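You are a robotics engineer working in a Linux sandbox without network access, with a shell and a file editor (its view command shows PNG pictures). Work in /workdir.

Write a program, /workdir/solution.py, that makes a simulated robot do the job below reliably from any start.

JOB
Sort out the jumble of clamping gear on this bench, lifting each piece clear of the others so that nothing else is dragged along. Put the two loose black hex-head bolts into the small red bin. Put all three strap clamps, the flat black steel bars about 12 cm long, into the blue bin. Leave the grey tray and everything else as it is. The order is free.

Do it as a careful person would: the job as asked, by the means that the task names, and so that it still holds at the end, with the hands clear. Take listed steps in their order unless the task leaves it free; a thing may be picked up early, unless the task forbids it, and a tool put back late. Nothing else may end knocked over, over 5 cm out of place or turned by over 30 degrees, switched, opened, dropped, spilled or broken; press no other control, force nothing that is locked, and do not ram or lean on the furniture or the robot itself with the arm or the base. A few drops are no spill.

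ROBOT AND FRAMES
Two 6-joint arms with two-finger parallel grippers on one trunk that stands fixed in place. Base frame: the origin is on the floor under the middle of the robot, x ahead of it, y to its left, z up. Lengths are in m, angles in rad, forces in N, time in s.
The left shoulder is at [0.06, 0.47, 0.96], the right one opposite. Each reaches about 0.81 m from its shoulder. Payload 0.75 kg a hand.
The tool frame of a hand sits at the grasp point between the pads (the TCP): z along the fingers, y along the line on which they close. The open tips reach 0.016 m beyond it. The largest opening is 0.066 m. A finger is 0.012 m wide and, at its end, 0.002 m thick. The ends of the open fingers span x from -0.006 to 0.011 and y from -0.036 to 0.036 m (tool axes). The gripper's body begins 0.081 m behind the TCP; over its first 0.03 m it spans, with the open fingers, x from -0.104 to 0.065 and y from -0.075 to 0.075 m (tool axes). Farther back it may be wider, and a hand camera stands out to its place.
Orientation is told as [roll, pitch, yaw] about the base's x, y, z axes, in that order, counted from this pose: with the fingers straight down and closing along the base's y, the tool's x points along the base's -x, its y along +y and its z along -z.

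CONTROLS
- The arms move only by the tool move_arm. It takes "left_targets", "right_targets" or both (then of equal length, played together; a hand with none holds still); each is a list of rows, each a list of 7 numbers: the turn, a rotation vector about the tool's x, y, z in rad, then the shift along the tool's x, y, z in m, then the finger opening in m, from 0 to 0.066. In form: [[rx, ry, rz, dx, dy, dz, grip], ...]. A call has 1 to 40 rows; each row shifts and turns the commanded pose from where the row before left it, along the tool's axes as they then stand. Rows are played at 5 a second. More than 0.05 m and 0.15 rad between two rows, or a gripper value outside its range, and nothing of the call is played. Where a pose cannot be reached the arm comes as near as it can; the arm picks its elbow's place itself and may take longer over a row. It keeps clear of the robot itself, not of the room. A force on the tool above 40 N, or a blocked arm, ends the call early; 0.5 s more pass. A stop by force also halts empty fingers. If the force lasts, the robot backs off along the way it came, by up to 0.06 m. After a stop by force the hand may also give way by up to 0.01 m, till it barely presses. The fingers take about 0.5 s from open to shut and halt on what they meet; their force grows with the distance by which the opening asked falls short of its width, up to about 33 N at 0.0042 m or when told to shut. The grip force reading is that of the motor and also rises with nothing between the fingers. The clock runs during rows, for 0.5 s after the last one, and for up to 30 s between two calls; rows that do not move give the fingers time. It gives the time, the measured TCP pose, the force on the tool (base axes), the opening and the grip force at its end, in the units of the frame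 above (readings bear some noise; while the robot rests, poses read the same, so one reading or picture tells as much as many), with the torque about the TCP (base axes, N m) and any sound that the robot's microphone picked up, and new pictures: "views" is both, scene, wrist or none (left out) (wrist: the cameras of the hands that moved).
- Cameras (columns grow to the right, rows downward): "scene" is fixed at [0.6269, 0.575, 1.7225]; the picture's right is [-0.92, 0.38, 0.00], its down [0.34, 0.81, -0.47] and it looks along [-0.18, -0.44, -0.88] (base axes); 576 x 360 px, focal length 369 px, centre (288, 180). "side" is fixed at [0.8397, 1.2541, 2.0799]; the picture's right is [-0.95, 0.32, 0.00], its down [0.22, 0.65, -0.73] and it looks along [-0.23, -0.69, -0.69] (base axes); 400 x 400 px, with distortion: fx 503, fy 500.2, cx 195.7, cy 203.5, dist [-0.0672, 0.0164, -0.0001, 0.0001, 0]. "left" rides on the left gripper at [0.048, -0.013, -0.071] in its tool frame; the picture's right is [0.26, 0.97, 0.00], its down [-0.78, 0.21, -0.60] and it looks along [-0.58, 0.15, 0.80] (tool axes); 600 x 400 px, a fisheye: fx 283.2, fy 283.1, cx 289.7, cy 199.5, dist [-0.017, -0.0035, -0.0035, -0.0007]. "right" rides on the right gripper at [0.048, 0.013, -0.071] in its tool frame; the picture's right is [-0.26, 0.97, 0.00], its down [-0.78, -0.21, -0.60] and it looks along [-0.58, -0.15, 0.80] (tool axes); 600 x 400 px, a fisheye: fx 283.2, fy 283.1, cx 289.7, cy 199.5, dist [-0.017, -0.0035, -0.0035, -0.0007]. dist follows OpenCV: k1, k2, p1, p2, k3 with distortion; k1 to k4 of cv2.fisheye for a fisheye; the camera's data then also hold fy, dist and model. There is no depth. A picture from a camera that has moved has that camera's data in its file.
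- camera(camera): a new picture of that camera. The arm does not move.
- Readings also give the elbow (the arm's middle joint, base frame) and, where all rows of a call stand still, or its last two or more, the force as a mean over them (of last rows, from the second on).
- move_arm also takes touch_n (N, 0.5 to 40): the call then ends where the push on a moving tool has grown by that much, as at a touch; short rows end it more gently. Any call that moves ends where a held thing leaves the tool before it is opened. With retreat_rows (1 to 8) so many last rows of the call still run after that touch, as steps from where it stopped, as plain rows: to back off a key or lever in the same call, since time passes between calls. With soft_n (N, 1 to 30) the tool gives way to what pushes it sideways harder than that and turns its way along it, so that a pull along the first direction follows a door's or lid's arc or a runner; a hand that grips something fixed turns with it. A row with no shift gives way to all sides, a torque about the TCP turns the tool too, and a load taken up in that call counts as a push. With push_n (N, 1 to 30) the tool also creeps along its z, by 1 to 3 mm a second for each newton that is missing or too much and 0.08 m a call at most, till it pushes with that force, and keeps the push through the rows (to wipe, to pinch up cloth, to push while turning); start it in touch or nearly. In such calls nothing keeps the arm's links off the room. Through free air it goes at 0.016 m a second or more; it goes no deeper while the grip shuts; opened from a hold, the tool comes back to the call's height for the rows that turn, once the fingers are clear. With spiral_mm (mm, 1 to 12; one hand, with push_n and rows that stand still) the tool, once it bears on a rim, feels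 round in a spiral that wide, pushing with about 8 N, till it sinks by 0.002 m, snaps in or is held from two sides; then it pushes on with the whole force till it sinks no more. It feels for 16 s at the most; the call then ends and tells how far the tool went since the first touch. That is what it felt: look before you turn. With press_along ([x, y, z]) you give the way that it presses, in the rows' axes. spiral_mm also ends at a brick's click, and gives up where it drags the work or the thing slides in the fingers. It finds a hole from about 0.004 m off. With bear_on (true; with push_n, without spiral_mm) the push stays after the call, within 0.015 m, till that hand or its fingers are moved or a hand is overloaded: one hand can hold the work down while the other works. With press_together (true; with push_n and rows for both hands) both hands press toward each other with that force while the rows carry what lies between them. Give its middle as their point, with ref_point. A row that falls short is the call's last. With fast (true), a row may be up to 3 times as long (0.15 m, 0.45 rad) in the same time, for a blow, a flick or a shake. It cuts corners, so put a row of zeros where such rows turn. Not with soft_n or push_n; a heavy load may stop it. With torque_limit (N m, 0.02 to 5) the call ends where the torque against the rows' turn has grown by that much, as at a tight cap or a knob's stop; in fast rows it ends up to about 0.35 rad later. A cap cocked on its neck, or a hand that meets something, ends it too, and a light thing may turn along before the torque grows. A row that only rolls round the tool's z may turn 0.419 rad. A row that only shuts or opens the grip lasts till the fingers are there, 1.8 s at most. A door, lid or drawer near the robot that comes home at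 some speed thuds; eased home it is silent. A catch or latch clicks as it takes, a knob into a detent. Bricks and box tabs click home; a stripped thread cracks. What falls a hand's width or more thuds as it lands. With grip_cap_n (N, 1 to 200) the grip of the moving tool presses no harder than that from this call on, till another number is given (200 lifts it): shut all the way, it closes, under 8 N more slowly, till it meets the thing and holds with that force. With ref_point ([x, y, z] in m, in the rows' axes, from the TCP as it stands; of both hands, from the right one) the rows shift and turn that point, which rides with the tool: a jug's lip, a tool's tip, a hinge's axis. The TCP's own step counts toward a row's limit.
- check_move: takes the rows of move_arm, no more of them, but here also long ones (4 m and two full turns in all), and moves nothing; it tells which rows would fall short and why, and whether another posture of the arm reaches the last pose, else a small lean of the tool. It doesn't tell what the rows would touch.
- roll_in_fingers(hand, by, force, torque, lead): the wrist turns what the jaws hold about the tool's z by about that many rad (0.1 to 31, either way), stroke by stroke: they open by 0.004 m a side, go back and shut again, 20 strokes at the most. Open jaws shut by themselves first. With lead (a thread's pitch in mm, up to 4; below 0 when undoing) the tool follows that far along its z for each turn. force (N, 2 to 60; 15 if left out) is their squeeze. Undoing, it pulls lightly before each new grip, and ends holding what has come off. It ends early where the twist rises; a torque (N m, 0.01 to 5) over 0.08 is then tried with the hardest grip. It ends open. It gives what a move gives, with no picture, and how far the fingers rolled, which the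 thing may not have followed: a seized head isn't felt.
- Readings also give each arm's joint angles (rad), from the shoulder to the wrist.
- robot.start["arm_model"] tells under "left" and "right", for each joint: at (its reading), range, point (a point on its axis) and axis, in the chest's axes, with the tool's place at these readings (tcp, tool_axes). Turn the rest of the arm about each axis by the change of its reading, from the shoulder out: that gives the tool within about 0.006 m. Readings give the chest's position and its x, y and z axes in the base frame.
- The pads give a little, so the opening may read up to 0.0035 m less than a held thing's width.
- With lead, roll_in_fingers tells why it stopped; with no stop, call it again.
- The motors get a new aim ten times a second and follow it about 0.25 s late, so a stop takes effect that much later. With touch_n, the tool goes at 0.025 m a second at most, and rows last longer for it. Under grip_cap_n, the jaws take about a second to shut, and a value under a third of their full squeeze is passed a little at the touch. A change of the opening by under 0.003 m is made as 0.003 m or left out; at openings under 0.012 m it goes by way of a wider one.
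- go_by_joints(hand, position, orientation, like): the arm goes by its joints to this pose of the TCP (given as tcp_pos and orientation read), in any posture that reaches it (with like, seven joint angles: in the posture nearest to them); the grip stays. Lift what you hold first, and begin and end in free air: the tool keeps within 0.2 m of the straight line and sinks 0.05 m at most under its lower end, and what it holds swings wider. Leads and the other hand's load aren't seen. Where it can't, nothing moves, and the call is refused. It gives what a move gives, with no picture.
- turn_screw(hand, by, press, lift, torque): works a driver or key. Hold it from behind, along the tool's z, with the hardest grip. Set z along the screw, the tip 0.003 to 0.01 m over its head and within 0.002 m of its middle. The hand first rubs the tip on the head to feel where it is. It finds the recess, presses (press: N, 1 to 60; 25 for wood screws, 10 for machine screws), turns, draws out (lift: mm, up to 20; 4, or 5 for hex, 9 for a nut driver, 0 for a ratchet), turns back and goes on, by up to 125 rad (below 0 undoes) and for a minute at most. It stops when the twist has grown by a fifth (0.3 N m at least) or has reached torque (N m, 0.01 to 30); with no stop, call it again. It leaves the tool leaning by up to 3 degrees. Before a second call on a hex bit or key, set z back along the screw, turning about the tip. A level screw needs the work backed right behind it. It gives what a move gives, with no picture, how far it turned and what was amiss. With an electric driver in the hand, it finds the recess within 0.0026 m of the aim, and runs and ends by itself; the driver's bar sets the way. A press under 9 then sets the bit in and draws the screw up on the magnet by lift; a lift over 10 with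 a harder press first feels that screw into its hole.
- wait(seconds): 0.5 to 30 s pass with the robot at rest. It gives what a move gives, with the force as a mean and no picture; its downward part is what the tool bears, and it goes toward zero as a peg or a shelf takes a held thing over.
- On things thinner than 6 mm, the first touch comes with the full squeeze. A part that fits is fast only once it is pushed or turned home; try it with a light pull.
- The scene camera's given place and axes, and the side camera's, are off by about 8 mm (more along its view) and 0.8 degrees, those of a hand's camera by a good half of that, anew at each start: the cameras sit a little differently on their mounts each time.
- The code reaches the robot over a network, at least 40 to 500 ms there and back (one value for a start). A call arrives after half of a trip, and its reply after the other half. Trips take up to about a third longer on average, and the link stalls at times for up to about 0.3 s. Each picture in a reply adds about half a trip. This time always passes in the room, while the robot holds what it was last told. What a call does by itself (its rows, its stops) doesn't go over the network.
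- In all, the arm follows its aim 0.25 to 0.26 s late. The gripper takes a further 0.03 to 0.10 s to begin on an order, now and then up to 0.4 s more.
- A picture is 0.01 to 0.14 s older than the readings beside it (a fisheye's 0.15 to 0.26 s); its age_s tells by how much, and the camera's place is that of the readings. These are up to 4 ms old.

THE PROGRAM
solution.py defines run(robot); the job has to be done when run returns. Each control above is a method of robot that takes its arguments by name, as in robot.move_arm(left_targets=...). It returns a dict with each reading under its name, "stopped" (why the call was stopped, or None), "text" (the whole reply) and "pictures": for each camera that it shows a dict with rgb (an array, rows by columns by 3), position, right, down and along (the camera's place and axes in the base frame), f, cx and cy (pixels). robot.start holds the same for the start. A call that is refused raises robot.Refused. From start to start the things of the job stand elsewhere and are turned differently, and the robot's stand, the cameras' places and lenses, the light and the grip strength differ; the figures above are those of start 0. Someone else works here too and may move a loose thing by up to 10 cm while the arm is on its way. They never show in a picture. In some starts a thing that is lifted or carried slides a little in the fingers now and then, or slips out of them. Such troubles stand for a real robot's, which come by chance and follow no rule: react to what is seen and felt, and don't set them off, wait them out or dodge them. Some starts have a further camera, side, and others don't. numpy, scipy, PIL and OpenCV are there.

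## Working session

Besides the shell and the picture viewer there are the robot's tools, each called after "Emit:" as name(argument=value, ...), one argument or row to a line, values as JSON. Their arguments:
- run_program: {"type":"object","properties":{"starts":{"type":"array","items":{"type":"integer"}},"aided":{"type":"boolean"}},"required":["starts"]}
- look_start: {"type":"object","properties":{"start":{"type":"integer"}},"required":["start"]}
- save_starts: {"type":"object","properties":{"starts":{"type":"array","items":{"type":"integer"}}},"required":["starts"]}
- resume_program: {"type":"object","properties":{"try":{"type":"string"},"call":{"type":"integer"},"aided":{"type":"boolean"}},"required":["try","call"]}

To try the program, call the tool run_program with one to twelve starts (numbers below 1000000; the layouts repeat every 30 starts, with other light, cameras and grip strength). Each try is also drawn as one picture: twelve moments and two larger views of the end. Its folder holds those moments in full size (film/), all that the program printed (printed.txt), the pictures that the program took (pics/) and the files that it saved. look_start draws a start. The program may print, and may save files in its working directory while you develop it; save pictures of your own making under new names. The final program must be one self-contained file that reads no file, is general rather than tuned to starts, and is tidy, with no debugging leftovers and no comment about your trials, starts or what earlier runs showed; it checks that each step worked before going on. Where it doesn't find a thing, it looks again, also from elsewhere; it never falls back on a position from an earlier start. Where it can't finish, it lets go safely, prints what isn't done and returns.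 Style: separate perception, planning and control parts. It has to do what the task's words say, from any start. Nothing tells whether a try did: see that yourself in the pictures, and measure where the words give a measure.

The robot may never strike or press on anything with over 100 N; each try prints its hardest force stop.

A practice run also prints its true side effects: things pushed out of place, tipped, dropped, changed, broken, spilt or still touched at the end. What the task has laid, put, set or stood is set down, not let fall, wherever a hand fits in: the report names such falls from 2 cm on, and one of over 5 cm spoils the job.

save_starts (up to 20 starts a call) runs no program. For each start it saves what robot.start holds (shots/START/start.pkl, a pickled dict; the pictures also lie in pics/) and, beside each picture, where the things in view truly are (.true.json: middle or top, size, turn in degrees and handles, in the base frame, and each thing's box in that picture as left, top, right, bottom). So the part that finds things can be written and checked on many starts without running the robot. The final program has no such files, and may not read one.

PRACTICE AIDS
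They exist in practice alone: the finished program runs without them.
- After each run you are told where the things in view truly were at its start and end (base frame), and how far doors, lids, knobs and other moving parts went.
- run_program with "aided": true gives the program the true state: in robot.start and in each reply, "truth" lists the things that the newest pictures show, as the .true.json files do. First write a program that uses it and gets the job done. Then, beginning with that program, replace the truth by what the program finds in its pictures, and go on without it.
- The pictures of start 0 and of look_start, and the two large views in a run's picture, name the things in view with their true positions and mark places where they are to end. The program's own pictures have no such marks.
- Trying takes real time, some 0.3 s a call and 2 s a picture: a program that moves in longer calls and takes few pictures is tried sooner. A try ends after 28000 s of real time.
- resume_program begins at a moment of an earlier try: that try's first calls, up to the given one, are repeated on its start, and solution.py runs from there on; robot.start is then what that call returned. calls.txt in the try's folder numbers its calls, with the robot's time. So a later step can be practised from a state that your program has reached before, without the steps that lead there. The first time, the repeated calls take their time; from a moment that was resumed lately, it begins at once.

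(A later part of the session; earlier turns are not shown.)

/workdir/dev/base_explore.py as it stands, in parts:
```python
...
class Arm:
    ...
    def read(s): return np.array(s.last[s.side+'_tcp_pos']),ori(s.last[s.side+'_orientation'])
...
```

```bash
cd /workdir && python3 - <<'E'
import pickle,numpy as np,re
L,C=pickle.load(open('/workdir/runs/071_start5/log.pkl','rb'))
for i,(k,a,r) in enumerate(C):
    if k=='move' and 10<=i<=38:
        s='left'; t=r['text']; m=re.findall(r'[^\n]*(?:reach|short)[^\n]*',t)
        print(i,len(a[s+'_targets']),np.round(r[s+'_tcp_pos'],3).tolist(),np.round(r[s+'_joint angles'],2).tolist(),r[s+'_gripper_width'],(r.get('stopped') or '')[:30],(m[0][:230] if m and i in (36,37) else len(m)))
E
sed -n '/^TAKE/,$p' runs/071_start5/out.txt | grep -E "^ +l c" | cut -c1-110 | sed -n 4,18p
```

```text
10 6 [0.274, 0.005, 0.802] [1.16, 0.99, 0.0, 0.86, -0.05, 1.6, -1.14] 0.0494  0
11 3 [0.274, 0.005, 0.802] [1.16, 0.99, 0.0, 0.86, -0.05, 1.6, -1.14] 0.0425  0
12 9 [0.276, 0.003, 0.86] [1.16, 0.98, 0.0, 0.69, -0.06, 1.82, -1.16] 0.0396  0
14 7 [0.278, 0.001, 0.912] [1.16, 0.98, 0.0, 0.51, -0.06, 1.97, -1.18] 0.0396  0
15 29 [0.356, -0.015, 0.9] [1.04, 0.99, 0.0, 0.5, -0.05, 1.73, -1.18] 0.0396 stopped in row 6 (left hand):  0
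16 40 [0.34, -0.025, 0.93] [1.08, 0.96, 0.0, 0.46, -0.08, 1.76, -1.21] 0.0658 stopped in row 5 (left hand):  0
17 40 [0.072, 0.089, 0.926] [1.7, 0.63, 0.0, 1.29, -0.34, 1.95, -1.82] 0.0658  0
18 40 [0.426, 0.467, 0.934] [0.35, 0.52, 0.0, 1.58, -0.68, 1.8, -1.77] 0.0658  0
19 40 [0.461, 0.533, 0.935] [-0.17, 0.23, 0.0, 1.7, 0.02, 1.22, -0.16] 0.0658  0
    l c12 t586 q [-1158  1176   495] e [  1  -4 -19   5  10   4] mm [ 2 -2  7] F 26 w 0.0396
    l c14 t589 q [-1158  1174   322] e [  0  -2 -41   3  22   7] mm [ 2 -3 12] F 17 w 0.0396
    l c19 t625 q [ 166  423 1502] e [ 16   3   2 -20  -1  14] mm [-1  3 -2] F 17 w 0.0658
    l c26 t672 q [-999  694 1382] e [-7 -7  6 13 -7 -6] mm [-2  0  1] F 5 w 0.0658
    l c28 t674 q [-990  739 1400] e [ -1 -12  10  -2 -13   6] mm [0 0 4] F 7 w 0.0497
    l c30 t677 q [-985  785 1399] e [  2 -40  -5  -6  -4  -3] mm [ 5 -7 23] F 26 w 0.0492
    l c31 t684 q [-1067   839  1092] e [ 6 -3 13 13  4 17] mm [ 3  6 -3] F 18 w 0.066
    l c33 t686 q [-1066   878  1102] e [ 13  -5  -8   3  -1 -13] mm [8 1 5] F 11 w 0.0461
    l c35 t689 q [-1066   909  1119] e [ 13 -28 -12  -3  10  -7] mm [ 9 -3 18] F 27 w 0.0458Traceback (most recent call last):
  File "<stdin>", line 6, in <module>
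KeyError: 'left_targets'
```

```bash
cd /workdir; ls src; cat dev/build.sh; cat src/68_grasp.py
```

```text
00_head.py
10_geometry.py
20_models.py
30_view.py
35_search.py
40_estimate.py
50_scene.py
60_arm.py
64_route.py
66_place.py
68_grasp.py
70_control.py
80_worker.py
90_job.py
#!/bin/bash
# build.sh OUT [extra files]
cd /workdir; out=$1; shift
python3 - "$out" "$@" <<'P'
import sys,glob
parts=[open(f).read().strip('\n') for f in sorted(glob.glob('src/*.py'))+sys.argv[2:]]
open(sys.argv[1],'w').write('\n\n\n'.join(parts)+'\n')
P
# --------------------------------------------------------------------------------------
# Planning: grasps
# --------------------------------------------------------------------------------------

TIP_BEYOND_GRIP = 0.007
FIRM_DEPTH = 0.013  # how far the fingers have to reach down a piece to carry it
TIGHT, TOO_TIGHT = 9.0, 20.0  # costs from which a grasp is put off, or not tried at all
PLAYS = np.array([0.004, 0.006, 0.009, 0.012])  # gaps between an open finger and the piece


class Load:
    """A piece in the fingers. pose is in the tool's frame, lie in the piece's upright frame."""

    def __init__(self, piece, pose, lie):
        self.piece, self.shape, self.pose, self.lie = piece, piece.shape, pose, lie


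class Grasp:
    """One way to take a piece. pose is that of the open hand in the piece's frame.

    A shallow grasp beside a wall serves only to ease the piece out, along the tool's y.
    skew is how much wider a piece that lies too flat to tip is to fingers that lean sideways.
    """

    def __init__(self, cost, shut_pose, width, skew, depth, plays, load):
        self.cost, self.width, self.skew, self.depth, self.load = cost, width, skew, depth, load
        self.ease_out = (depth < FIRM_DEPTH) * np.sign(plays[0] - plays[1]) * 0.017
        plays = np.minimum(plays, plays.min() + 0.004)
        self.pose = shut_pose @ make_pose((0, (plays[0] - plays[1]) / 2, 0))
        self.opening = width + plays.sum()


def from_the_top(pieces):
    """The pieces in groups: those that lean on something, then the clamps, then the bolts."""
    def depth(piece):
        lies_flat = piece.pose[2, 3] < settled(piece.shape, piece.pose)[2, 3] + 0.008
        return lies_flat, not piece.shape.heavy

    return [list(group) for _, group in itertools.groupby(sorted(pieces, key=depth), depth)]


def upright_frame(pose):
    """A frame at a lying piece: x along it, y across the faces to grip, z up."""
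    side = min(pose[:3, 1:3].T, key=lambda axis: abs(axis[2]))
    along = min(pose[:3, 0], np.cross(pose[:3, 0], side), key=lambda axis: abs(axis[2]))
    side = side * np.copysign(1, np.cross(along, side)[2])
    return make_pose(pose[:3, 3], np.c_[along, side, np.cross(along, side)])


def holds_on(shape, lie):
    """All ways to hold a piece, in its upright frame.

    Gives their costs and depths, the tool's poses as the fingers shut, and its poses once the
    piece has come square to them.
    """
    waist = carry(lie, shape.waist)
    top, bottom = waist[:, 2].max(), lowest(lie, shape.corners) + 0.0025
    deepest = max(top - 0.021, bottom)
    tips, stations, steep = [deepest], [0], 0.4
    if shape.heavy:
        stations, steep = (-0.015, 0, 0.015), 0.24  # a flat face tips under a sideways lean
    if shape.heavy and deepest > bottom:  # standing on its edge, it rises above the tray's rim
        tips += list(top - (0.016, 0.01, 0.007))
    flip, pitch, roll, tip, station = combinations(
        (0, np.pi), np.linspace(-0.77, 0.77, 15), np.linspace(-steep, steep, 5), tips, stations)
    level = np.maximum(tip, bottom + 0.02 * roll ** 2) + TIP_BEYOND_GRIP  # one finger leans lower
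    centres = waist.mean(0) * (1, 1, 0) + np.c_[station, 0 * tip, level]
    square = about(2, flip) @ FINGERS_DOWN @ about(1, pitch)
    shut, held = (make_pose(centres, axes) @ make_pose(-GRIP_POINT)
                  for axes in (about(0, roll) @ square, square))
    costs = (0.8 * pitch ** 2 + 0.7 * (roll / steep) ** 2 + 130 * (tip - deepest)
             + 70 * np.abs(station))
    return costs, top - tip, shut, held


def as_met(thing, piece):
    """A thing as it is to fingers at a piece: they cannot be on the other side of a thin wall."""
    if thing.shape.rank != CONTAINER:
        return thing
    shape = thing.shape.from_inside if lies_in(piece, thing) else thing.shape.from_outside
    return Thing(thing.name, shape, thing.pose)


def finger_room(poses, side, width, ground, obstacles):
    """For each tool pose, the cost of the room that one finger has, and the play to give it."""
    points = carry(poses[:, None], finger_points(side, width / 2 + PLAYS))
    grounded = np.maximum(ground + 0.001 - points[..., 2].min(-1), 0)
    tightness = (crowding(points, obstacles).cumsum(-1) + 2 * (1 - PLAYS / PLAYS[-1]) ** 2
                 + (grounded / 0.004) ** 2)
    return tightness.min(-1), PLAYS[tightness.argmin(-1)]


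def grasp_options(arm, piece, obstacles):
    """Grasps that the arm reaches and can lift from, best first, and few of each attitude."""
    frame = upright_frame(piece.pose)
    lie = inverse(frame) @ piece.pose
    _, width, height = np.ptp(carry(lie, piece.shape.waist), axis=0)
    ground = frame[2, 3] + lowest(lie, piece.shape.corners)
    costs, depths, shut, held = holds_on(piece.shape, lie)
    poses = frame @ shut
    joints = arm.joints(poses)
    lifts = plumb_path(arm, poses, [0.025, 0.05], least_upper_for(piece.shape, joints[:, None]))
    costs = costs + arm.strain(joints) + arm.strain(lifts).max(-1)
    reached = np.isfinite(costs)
    costs, depths, poses, held, lifts = (v[reached] for v in (costs, depths, poses, held, lifts))

    plays, around = np.zeros((len(poses), 2)), [as_met(thing, piece) for thing in obstacles]
    for finger, side in enumerate((1, -1)):
        tightness, plays[:, finger] = finger_room(poses, side, width, ground, around)
        costs += tightness
    costs[(depths < FIRM_DEPTH) & (plays[:, 0] == plays[:, 1])] = np.inf
    body = carry(np.concatenate([poses[:, None], arm.tool_pose(lifts[:, -1:])], 1), HAND.points)
    costs = costs + crowding(body, obstacles + [piece]).max(-1) + low_body_cost(poses)

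    counts = collections.Counter()
    for i in np.argsort(costs):
        attitude = held[i, :3, :3].tobytes()
        counts[attitude] += 1
        if counts[attitude] <= 3:
            load, pose = Load(piece, inverse(held[i]) @ lie, lie), inverse(piece.pose) @ poses[i]
            skew = height * abs(poses[i, 2, 1]) * (piece.shape.heavy and width > height)
            yield Grasp(costs[i], pose, width, skew, depths[i], plays[i], load)


def way_in(arm, piece, grasp, heights):
    """The postures at heights over a grasp: plumb along flat faces, else as the fingers lean."""
    pose = piece.pose @ grasp.pose
    up = UP if piece.shape.heavy else UP - pose[2, 1] * pose[:3, 1]
    return arm.joints(shifted(pose, np.outer(heights, up / up[2])))


def plan_lift(arm, pose, load, obstacles):
    """The way up from a grasp, which begins by drawing the piece away from its neighbours."""
    shifts = np.vstack([(0, 0), ring(0.004, 8), ring(0.008, 8)]) @ levelled(pose)[:3, :2].T
    points = carry(shifted(pose, shifts + 0.008 * UP), hand_points(0.02, load))
    shift = shifts[np.argmin(crowding(points, obstacles) + 3 * np.abs(shifts).sum(1))]
    return plumb_path(arm, shifted(pose, shift), np.linspace(0.006, 0.05, 5),
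                      least_upper_for(load.shape, arm.joints(pose)))


def plan_grasp(arm, now, piece, goal, obstacles, failed):
    """The grasp that serves best for the whole way of a piece to its Goal, or None."""
    best_cost, best, tried = np.inf, None, [grasp.pose for grasp in failed]
    for grasp in grasp_options(arm, piece, obstacles):
        good_enough = best_cost < grasp.cost + 0.35 * len(tried) + 1.2 < HOPELESS
        if good_enough or grasp.cost > min(best_cost, TOO_TIGHT):
            break
        pose = piece.pose @ grasp.pose
        eased = shifted(piece.pose, grasp.ease_out * pose[:3, 1] * (1, 1, 0))
        if any(within(grasp.pose, other, 0.012, 0.13) for other in tried):
            continue
        if grasp.ease_out and any(overlaps(piece.shape, eased, other) for other in obstacles):
            continue
        tried.append(grasp.pose)
        above = over(arm, pose, grasp.opening, obstacles)[-1]
        tightness = (crowding(arm.swept(above, hand_points(FULL_OPENING)), obstacles)
                     + arm.strain(above))
        if tightness >= HOPELESS / 2:
            continue
        lifted = plan_lift(arm, pose, grasp.load, obstacles)[-1]
        if plan := plan_carry(arm, lifted, grasp.load, grasp.width, goal, obstacles):
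            cost = grasp.cost + tightness + plan.cost + 0.05 * np.abs(above - now).sum()
            if cost < best_cost:
                best_cost, best = cost, grasp
    return best
```

```bash
cd /workdir; python3 - <<'P'
p='src/68_grasp.py'
s=open(p).read()
s=s.replace("""    tips, stations, steep = [deepest], [0], 0.4
""","""    tips, stations, steep, swing = [deepest], [0], 0.4, 300
""")
s=s.replace("""        tips += list(top - (0.016, 0.01, 0.007))
""","""        tips += list(top - (0.016, 0.01, 0.007))
        swing = 70  # held by its broad faces, it bears being taken off its middle
""")
s=s.replace("+ 70 * np.abs(station))","+ swing * np.abs(station))")
open(p,'w').write(s)
P
sed -n 45,72p src/68_grasp.py; cat src/80_worker.py src/90_job.py
```

```text
    along = min(pose[:3, 0], np.cross(pose[:3, 0], side), key=lambda axis: abs(axis[2]))
    side = side * np.copysign(1, np.cross(along, side)[2])
    return make_pose(pose[:3, 3], np.c_[along, side, np.cross(along, side)])


def holds_on(shape, lie):
    """All ways to hold a piece, in its upright frame.

    Gives their costs and depths, the tool's poses as the fingers shut, and its poses once the
    piece has come square to them.
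    """
    waist = carry(lie, shape.waist)
    top, bottom = waist[:, 2].max(), lowest(lie, shape.corners) + 0.0025
    deepest = max(top - 0.021, bottom)
    tips, stations, steep, swing = [deepest], [0], 0.4, 300
    if shape.heavy:
        stations, steep = (-0.015, 0, 0.015), 0.24  # a flat face tips under a sideways lean
    if shape.heavy and deepest > bottom:  # standing on its edge, it rises above the tray's rim
        tips += list(top - (0.016, 0.01, 0.007))
        swing = 70  # held by its broad faces, it bears being taken off its middle
    flip, pitch, roll, tip, station = combinations(
        (0, np.pi), np.linspace(-0.77, 0.77, 15), np.linspace(-steep, steep, 5), tips, stations)
    level = np.maximum(tip, bottom + 0.02 * roll ** 2) + TIP_BEYOND_GRIP  # one finger leans lower
    centres = waist.mean(0) * (1, 1, 0) + np.c_[station, 0 * tip, level]
    square = about(2, flip) @ FINGERS_DOWN @ about(1, pitch)
    shut, held = (make_pose(centres, axes) @ make_pose(-GRIP_POINT)
                  for axes in (about(0, roll) @ square, square))
    costs = (0.8 * pitch ** 2 + 0.7 * (roll / steep) ** 2 + 130 * (tip - deepest)
# --------------------------------------------------------------------------------------
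# The steps of one arm
# --------------------------------------------------------------------------------------

class Worker:
    """One arm with its camera. A step that does not work raises a Setback.

    way_out holds the postures by which the hand came down among the things, lowest first.
    """

    def __init__(self, hand, camera, scene):
        self.hand, self.arm, self.camera, self.scene = hand, hand.arm, camera, scene
        self.parked, self.way_out = hand.joints[UPPER] < 0, []

    @property
    def is_folded(self):
        """Whether the arm still rests with its elbow behind its shoulder."""
        return self.parked and self.hand.joints[UPPER] < 0

    def take_picture(self):
        hand, camera = self.hand, self.camera
        doubt = camera.advance(hand.picture(), hand.reading, hand.width, hand.load)
        self.scene.estimate.loosen(camera, doubt)

    def look(self):
        self.take_picture()
        self.scene.see(self.camera)
        self.arm.offset = self.camera.offset

    def watch(self, thing, expected):
        self.look()
        if thing.pose is None or not within(thing.pose, expected, 0.008, 0.12):
            raise Setback(f"the {thing.name} is not where it was seen before")

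    def travel(self, joints):
        cost, route = plan_route(self.arm, self.hand.joints, joints, FULL_OPENING,
                                 self.scene.obstacles(), detours=200)
        if cost > HOPELESS:
            raise Setback("the hand's way is not free")
        self.parked, self.way_out, self.hand.opening = False, [], FULL_OPENING
        self.hand.follow(route)

    def face(self, spots, earlier):
        """Brings the camera to see the spots from a new place, and tells whether there is one."""
        obstacles = self.scene.obstacles()
        joints = plan_look(self.arm, self.hand.joints, self.camera, spots, obstacles, earlier)
        if joints is not None:
            earlier.append((self.arm.tool_pose(joints) @ self.camera.mount)[:3, 3])
            self.travel(joints)
        return joints is not None

    def unfold(self):
        self.parked = False
        self.hand.follow(plan_unfold(self.arm, self.hand.joints, self.scene.obstacles()))
        self.park()

    def park(self):
        if not self.parked:
            self.travel(plan_park(self.arm, self.scene.obstacles()))
            self.parked = True

    def least_upper(self):
        load = self.hand.load
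        return least_upper_for(load.shape, self.hand.joints) if load else -np.inf

    def over(self, pose, opening):
        return over(self.arm, pose, opening, self.scene.obstacles())

    def rise(self, heights, pose, may_touch=False):
        """Moves through heights above a pose, and tells by how much it misses the last."""
        path = plumb_path(self.arm, pose, heights, self.least_upper())
        return self.hand.follow(path, GENTLE, may_touch)

    def take(self, piece, grasp):
        """Comes down on a piece, looking twice on the way, and shuts the fingers on it."""
        hand, planned_for = self.hand, piece.pose
        self.travel(self.over(piece.pose @ grasp.pose, grasp.opening)[-1])
        self.watch(piece, planned_for)
        pose, hand.opening = piece.pose @ grasp.pose, grasp.opening
        self.way_out = self.over(pose, grasp.opening)
        hover = top_of(piece) + 0.015 - lowest(pose, hand_points(grasp.opening))
        hand.follow(way_in(self.arm, piece, grasp, [hover]), GENTLE)
        self.watch(piece, planned_for)
        way = way_in(self.arm, piece, grasp, np.linspace(hover - 0.008, 0, 3))
        miss = hand.follow(way, GENTLE, may_touch=True)
        if miss[2] > (grasp.depth if grasp.ease_out else 0.007):
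            raise Setback(f"the fingers did not get down beside the {piece.name}")
        self.scene.lose(piece)
        if not self.shut(grasp):
            raise Setback(f"the fingers did not shut on the {piece.name} alone")
        piece.last_seen = None
        held = shifted(grasp.load.pose, -miss @ hand.pose[:3, :3] * (1, 0, 1))
        hand.load = Load(piece, held, grasp.load.lie)
        self.scene.stir(hand.pose[:3, 3])

    def shut(self, grasp):
        """Shuts the fingers, and tells whether what they hold is as wide as the piece.

        While a shallow grasp also catches the rim beside the piece, it is made a little higher.
        """
        hand, pose, tolerance = self.hand, self.hand.pose, max(0.0018, 0.075 * grasp.width)
        hand.grip(0.0)
        for height in (0.002, 0.004, 0.006, 0.008):
            if grasp.ease_out and hand.width > grasp.width + tolerance:
                hand.grip(grasp.opening)
                self.rise([height], pose, may_touch=True)
                hand.grip(0.0)
        return -tolerance <= hand.width - grasp.width <= tolerance + grasp.skew

    def lift(self):
        hand = self.hand
        hand.follow(plan_lift(self.arm, hand.pose, hand.load, self.scene.obstacles()), GENTLE)

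    def feel_down(self, pose):
        """Lowers the load through a pose until it rests, and tells how far above that pose it does.

        It rests when the tool lags more and more. The higher it is, the more lag that takes.
        """
        load, lags = self.hand.load, []
        clearance = lowest(pose @ load.pose, load.shape.corners) - BENCH_TOP - FLOOR
        for height in np.arange(0.003, -0.03 - clearance, -0.004):
            lags.append(self.rise([height], pose, may_touch=True)[2])
            if lags[-1] > max(0.0045 + 0.2 * max(clearance + height - 0.003, 0), min(lags) + 0.004):
                break
        self.rise([0.0], self.hand.pose, may_touch=True)
        return self.hand.pose[2, 3] - pose[2, 3]

    def let_go(self):
        hand, load = self.hand, self.hand.load
        self.scene.stir(hand.pose[:3, 3])
        self.scene.place(load.piece, settled(load.shape, hand.pose @ load.pose))
        hand.load = None
        self.get_clear()

    def ease_out(self, distance):
        """Sets the load down a little farther from the wall beside it."""
        hand = self.hand
        pose = shifted(hand.pose, distance * unit(hand.pose[:3, 1] * (1, 1, 0)))
        self.rise([0.008], hand.pose)
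        self.rise([0.008], pose)
        self.way_out = self.over(pose, hand.width)[:7]
        self.feel_down(pose)
        self.let_go()

    def way_to(self, goal):
        """A Carry for the load. One that has slid down may have to pass lower under the beam."""
        hand, obstacles = self.hand, self.scene.obstacles()
        for duck in (0.0, 0.005, 0.009):
            if plan := plan_carry(self.arm, hand.joints, hand.load, hand.width, goal, obstacles,
                                  detours=60, duck=duck):
                return plan
        raise Setback(f"there is no way into the {goal.container.name}")

    def approach(self, goal):
        """Carries the load over a container, looking on the way, and gives the way down into it."""
        hand, arm, container = self.hand, self.arm, goal.container
        for _ in range(7):
            self.look()
            if container.pose is None:
                raise Setback(f"the {container.name} is not where it was seen before")
            plan = self.way_to(goal)
            if within(hand.pose, arm.tool_pose(plan.way_down[0]), 0.015, 0.15):
                return plan.way_down
            self.way_out = []
            hand.follow(up_to_rim(arm, plan.route, hand.load, container))
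        raise Setback(f"the hand did not get over the {container.name}")

    def deliver(self, goal):
        """Sets the load down in a container, and looks at it."""
        hand, way = self.hand, self.approach(goal)
        self.way_out = way[::-1]
        if (hand.follow(way[:-1], GENTLE)[2] > 0.02
                or self.feel_down(self.arm.tool_pose(way[-1])) > 0.025):
            raise Setback(f"the way down into the {goal.container.name} is blocked")
        self.let_go()
        hand.grip(FULL_OPENING)
        self.look()

    def check_on(self, piece):
        """Makes sure that a piece lies as it was set down. If no view shows that, it is missing."""
        scene, viewpoints = self.scene, []
        while piece.pose is not None and scene.support(piece, self.camera.view, 0.0) < BORNE_OUT:
            corners = carry(piece.pose, piece.shape.corners)
            if len(viewpoints) < 2 and self.face(corners, viewpoints):
                self.look()
            else:
                scene.lose(piece)

    def put_down_here(self):
        self.way_out = [self.hand.joints]
        self.feel_down(self.hand.pose)
        self.let_go()

    def get_clear(self):
        """Takes the hand back up from among the things, with nothing in it but its load."""
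        hand, arm = self.hand, self.arm
        if hand.load and hand.is_empty:
            hand.load.piece.last_seen, hand.load = hand.pose @ hand.load.pose, None
        if not hand.load and hand.opening == 0:
            hand.grip(hand.width + RELEASE_PLAY)
        higher = [joints for joints in self.way_out
                  if arm.tool_pose(joints)[2, 3] > hand.pose[2, 3] + 0.008]
        if higher:
            path = arm.with_upper_arm(np.array(higher), self.least_upper())
            hand.follow([hand.joints, *path[arm.leeway(path) > -0.02]], 2 * GENTLE)
        self.way_out = []
# --------------------------------------------------------------------------------------
# The job
# --------------------------------------------------------------------------------------

MOST_STEPS = 120
MOST_SURVEYS = 6
MOST_RELAYS = 4
MOST_PICKS = 8  # of one piece
MOST_DELIVERIES = 6  # after one pick


class Job:
    """Chooses what to do next. Each kind of step tells whether there was anything for it to do."""

    def __init__(self, robot):
        self.robot, pictures = robot, robot.start["pictures"]
        hands = [Hand(robot, side) for side in ("left", "right")]
        eyes = [HandCamera(hand.side, pictures[hand.side], hand.reading, hand.width)
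                for hand in hands]
        self.fixed_cameras = [Camera(name, pictures[name])
                              for name in ("scene", "side") if name in pictures]
        self.scene = scene = Scene(self.fixed_cameras + eyes)
        self.workers = [Worker(hand, eye, scene) for hand, eye in zip(hands, eyes)]
        self.active, self.goal, self.set_back = self.workers[0], None, False
        self.targets = (dict.fromkeys(scene.clamps, scene.blue_bin)
                        | dict.fromkeys(scene.bolts, scene.red_bin))
        self.picks, self.searches, self.relays = collections.Counter(), collections.Counter(), 0
        self.failed = {piece: [] for piece in scene.pieces}
        self.surveys, self.viewpoints, self.deliveries, self.delivered = 0, [], 0, set()

    def undone(self):
        return [piece for piece, target in self.targets.items() if not is_stowed(piece, target)]

    def workers_near(self, place):
        """Both arms, with the nearer one first. The one at work has a head start."""
        return sorted(self.workers, key=lambda worker: (np.linalg.norm(worker.arm.shoulder - place)
                                                        - 0.15 * (worker is self.active)))

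    def call_out(self, worker):
        """Gives the room over the bench to one arm."""
        for other in self.workers:
            if other is not worker:
                other.park()
        self.active = worker
        return worker

    def find_fixtures(self):
        self.scene.find_fixtures()
        for worker in self.workers:
            worker.arm.offset = worker.camera.offset

    def unfold(self):
        """Brings out an arm that is folded back, once it is known where the chucks hang."""
        for worker in self.workers:
            if worker.is_folded and self.scene.beam.pose is not None:
                self.call_out(worker).unfold()
                return True
        return False

    def survey(self):
        """Looks for missing large things with all cameras, then again from other places."""
        if all(thing.pose is not None for thing in self.scene.fixtures):
            self.surveys = 0
            return False
        if self.surveys >= (1 if self.active.hand.load else MOST_SURVEYS):
            return False
        self.surveys += 1
        if self.surveys == 2:
            self.call_out(self.active).park()
        elif self.surveys > 2:
            worker = self.call_out(self.workers[self.surveys % 2])
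            half = shifted(WORK_AREA, (0, np.copysign(0.25, worker.arm.shoulder[1]), 0))
            worker.face(spots_around(half, (0.25, 0.25), 0.08), self.viewpoints)
        for camera in self.fixed_cameras:
            camera.take(self.robot.camera(camera=camera.name)["pictures"][camera.name])
        for worker in self.workers:
            worker.take_picture()
        self.find_fixtures()
        return True

    def seek(self, thorough):
        """Looks for a missing piece: at first near where it should be, and later all around."""
        for piece in self.scene.pieces:
            lead = self.scene.tray.pose if piece.last_seen is None else piece.last_seen
            if piece.pose is None and lead is not None and self.searches[piece] <= thorough:
                self.searches[piece] += 1
                areas = self.scene.areas_around(lead[:3, 3])
                everywhere = thorough and piece not in self.delivered
                for spots, walled in areas if everywhere else areas[:2]:
                    if self.search_area(piece, spots, 0.5 if walled else 0.56):
                        self.searches[piece] = 0
                        break
                return True
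        return False

    def search_area(self, piece, spots, least_score):
        """Looks at an area from several places, and tells whether the piece was found."""
        near, other = self.workers_near(spots.mean(0))
        if np.linalg.norm(other.arm.shoulder - spots.mean(0)) > 0.7:
            other = near
        viewpoints = []
        for worker in (near, near, near, other):
            if self.call_out(worker).face(spots[::len(spots) // 40], viewpoints):
                worker.look()
                if len(viewpoints) > 1:
                    tilting = len(viewpoints) > 2
                    self.scene.find_pieces(worker.camera, spots, least_score, tilting)
            if piece.pose is not None:
                return True
        return False

    def straight_to_bin(self, piece):
        """The arms that may take a piece to its bin, with the better one first, and its Goal."""
        to_follow = sum(other.shape is piece.shape for other in self.undone()) - 1
        target = self.targets[piece]
        return self.workers_near(target.pose[:3, 3]), Goal(target, to_follow)

    def by_way_of_tray(self, piece):
        """The same for laying it out in the tray, ready for the arm that is nearer to its bin."""
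        near, far = self.workers_near(self.targets[piece].pose[:3, 3])
        return (far, near), Goal(self.scene.tray, taker=near.arm)

    def choose(self, assign):
        """The piece to take next, with its arm, grasp and Goal: high ones first, then far ones."""
        pieces = [piece for piece in self.undone() if piece.pose is not None
                  and self.targets[piece].pose is not None and self.picks[piece] < MOST_PICKS]
        for choice, layer in itertools.product((0, 1), from_the_top(pieces)):
            options = []
            for piece in layer:
                workers, goal = assign(piece)
                worker, obstacles = workers[choice], self.scene.obstacles(piece)
                grasp = plan_grasp(worker.arm, worker.hand.joints, piece, goal, obstacles,
                                   self.failed[piece])
                if grasp:
                    reach = np.linalg.norm(piece.pose[:3, 3] - worker.arm.shoulder)
                    order = (max(grasp.cost, TIGHT), bool(grasp.ease_out),
                             -reach if piece.shape.heavy else grasp.cost)
                    options.append((order, worker, piece, grasp, goal))
            if options:
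                return min(options, key=lambda option: option[0])[1:]
        return None

    def pick(self, assign):
        if not (chosen := self.choose(assign)):
            return False
        worker, piece, grasp, self.goal = chosen
        self.picks[piece] += 1
        self.deliveries = 0
        self.delivered.discard(piece)
        self.failed[piece].append(grasp)
        self.call_out(worker).take(piece, grasp)
        self.failed[piece].clear()
        if grasp.ease_out and self.picks[piece] <= MOST_PICKS // 2:
            worker.ease_out(grasp.ease_out)
        else:
            worker.lift()
        return True

    def relay(self):
        """Takes up a piece that no arm can bring to its bin from where it lies."""
        self.relays += 1
        return (self.relays <= MOST_RELAYS and self.scene.tray.pose is not None
                and self.pick(self.by_way_of_tray))

    def unload(self):
        """Brings the held piece to its Goal; failing that, back into the tray or just down."""
        worker, load = self.active, self.active.hand.load
        if not load:
            return False
        self.deliveries += 1
        if self.deliveries <= MOST_DELIVERIES:
            worker.deliver(self.goal)
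            self.delivered.add(load.piece)
            worker.check_on(load.piece)
        elif self.deliveries == MOST_DELIVERIES + 1:
            worker.deliver(Goal(self.scene.tray))
        else:
            worker.put_down_here()
        return True

    def recover(self):
        if not self.set_back:
            return False
        self.scene.stir(self.active.hand.pose[:3, 3], 0.005)
        self.active.get_clear()
        self.set_back = False
        return True

    def withdraw(self):
        self.call_out(self.active).park()
        return False

    def repeat(self, steps, most):
        """Again and again, takes the first of the steps that has anything to do."""
        for _ in range(most):
            try:
                if not any(step() for step in steps):
                    return
            except Exception as setback:  # also a refused call, or a fit or plan that broke down
                print(f"{type(setback).__name__}: {setback}")
                self.set_back = True

    def run(self):
        self.find_fixtures()
        self.repeat([self.recover, self.unfold, self.survey, self.unload,
                     lambda: self.seek(thorough=False), lambda: self.pick(self.straight_to_bin),
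                     lambda: self.seek(thorough=True), self.relay], MOST_STEPS)
        self.repeat([self.recover, self.unload, self.withdraw], 3 * MOST_DELIVERIES)
        for piece in self.undone():
            print(f"Not done: a {piece.name} is not seen in the {self.targets[piece].name}.")


def run(robot):
    Job(robot).run()
```

```bash
cd /workdir; python3 - <<'P'
p='src/68_grasp.py'
s=open(p).read()
s=s.replace("tips, stations, steep, swing = [deepest], [0], 0.4, 300","tips, stations, steep, off_middle_cost = [deepest], [0], 0.4, 300")
s=s.replace("        swing = 70  # held by its broad faces, it bears being taken off its middle\n","        off_middle_cost = 70  # held by its broad faces, it does not swing down so easily\n")
s=s.replace("+ swing * np.abs(station))","+ off_middle_cost * np.abs(station))")
open(p,'w').write(s)
P
dev/build.sh solution.py; awk 'length>100' solution.py | wc -l; wc -l solution.py; python3 -c "import solution; print('ok')"; python3 -m pyflakes solution.py 2>&1 | head; cp solution.py dev/safe_072.py; rm -rf dev/src_072; cp -r src dev/src_072; diff dev/safe_066.py solution.py; cat dev/inbin.py
```

```text
0
2540 solution.py
ok
python3.13: No module named pyflakes
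1835a1836
>     skew is how much wider a piece that lies too flat to tip is to fingers that lean sideways.
1838,1839c1839,1840
<     def __init__(self, cost, shut_pose, width, depth, plays, load):
<         self.cost, self.width, self.depth, self.load = cost, width, depth, load
---
>     def __init__(self, cost, shut_pose, width, skew, depth, plays, load):
>         self.cost, self.width, self.skew, self.depth, self.load = cost, width, skew, depth, load
1872c1873
<     tips, stations, steep = [deepest], [0], 0.4
---
>     tips, stations, steep, off_middle_cost = [deepest], [0], 0.4, 300
1876a1878
>         off_middle_cost = 70  # held by its broad faces, it does not swing down so easily
1885c1887
<              + 70 * np.abs(station))
---
>              + off_middle_cost * np.abs(station))
1910c1912
<     width = np.ptp(carry(lie, piece.shape.waist)[:, 1])
---
>     _, width, height = np.ptp(carry(lie, piece.shape.waist), axis=0)
1933,1934c1935,1937
<             load = Load(piece, inverse(held[i]) @ lie, lie)
<             yield Grasp(costs[i], inverse(piece.pose) @ poses[i], width, depths[i], plays[i], load)
---
>             load, pose = Load(piece, inverse(held[i]) @ lie, lie), inverse(piece.pose) @ poses[i]
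>             skew = height * abs(poses[i, 2, 1]) * (piece.shape.heavy and width > height)
>             yield Grasp(costs[i], pose, width, skew, depths[i], plays[i], load)
2223c2226
<         return abs(hand.width - grasp.width) <= tolerance
---
>         return -tolerance <= hand.width - grasp.width <= tolerance + grasp.skew
import numpy as np,sys
# line: start  red x y yaw  b b  blue x y yaw  c c c
for l in sys.stdin:
    v=list(map(float,l.split())); out=[]
    for (x,y,a),pts,half in ((v[1:4],v[4:8],(.051,.066)),(v[8:11],v[11:17],(.0785,.106))):
        a=np.radians(a); R=np.array([[np.cos(a),-np.sin(a)],[np.sin(a),np.cos(a)]])
        out.append(((half-np.abs((np.reshape(pts,(-1,2))-(x,y))@R)).min(1)*1e3).round().astype(int).tolist())
    print(int(v[0]),'mm inside the nearest wall: bolts',out[0],'clamps',out[1])
```

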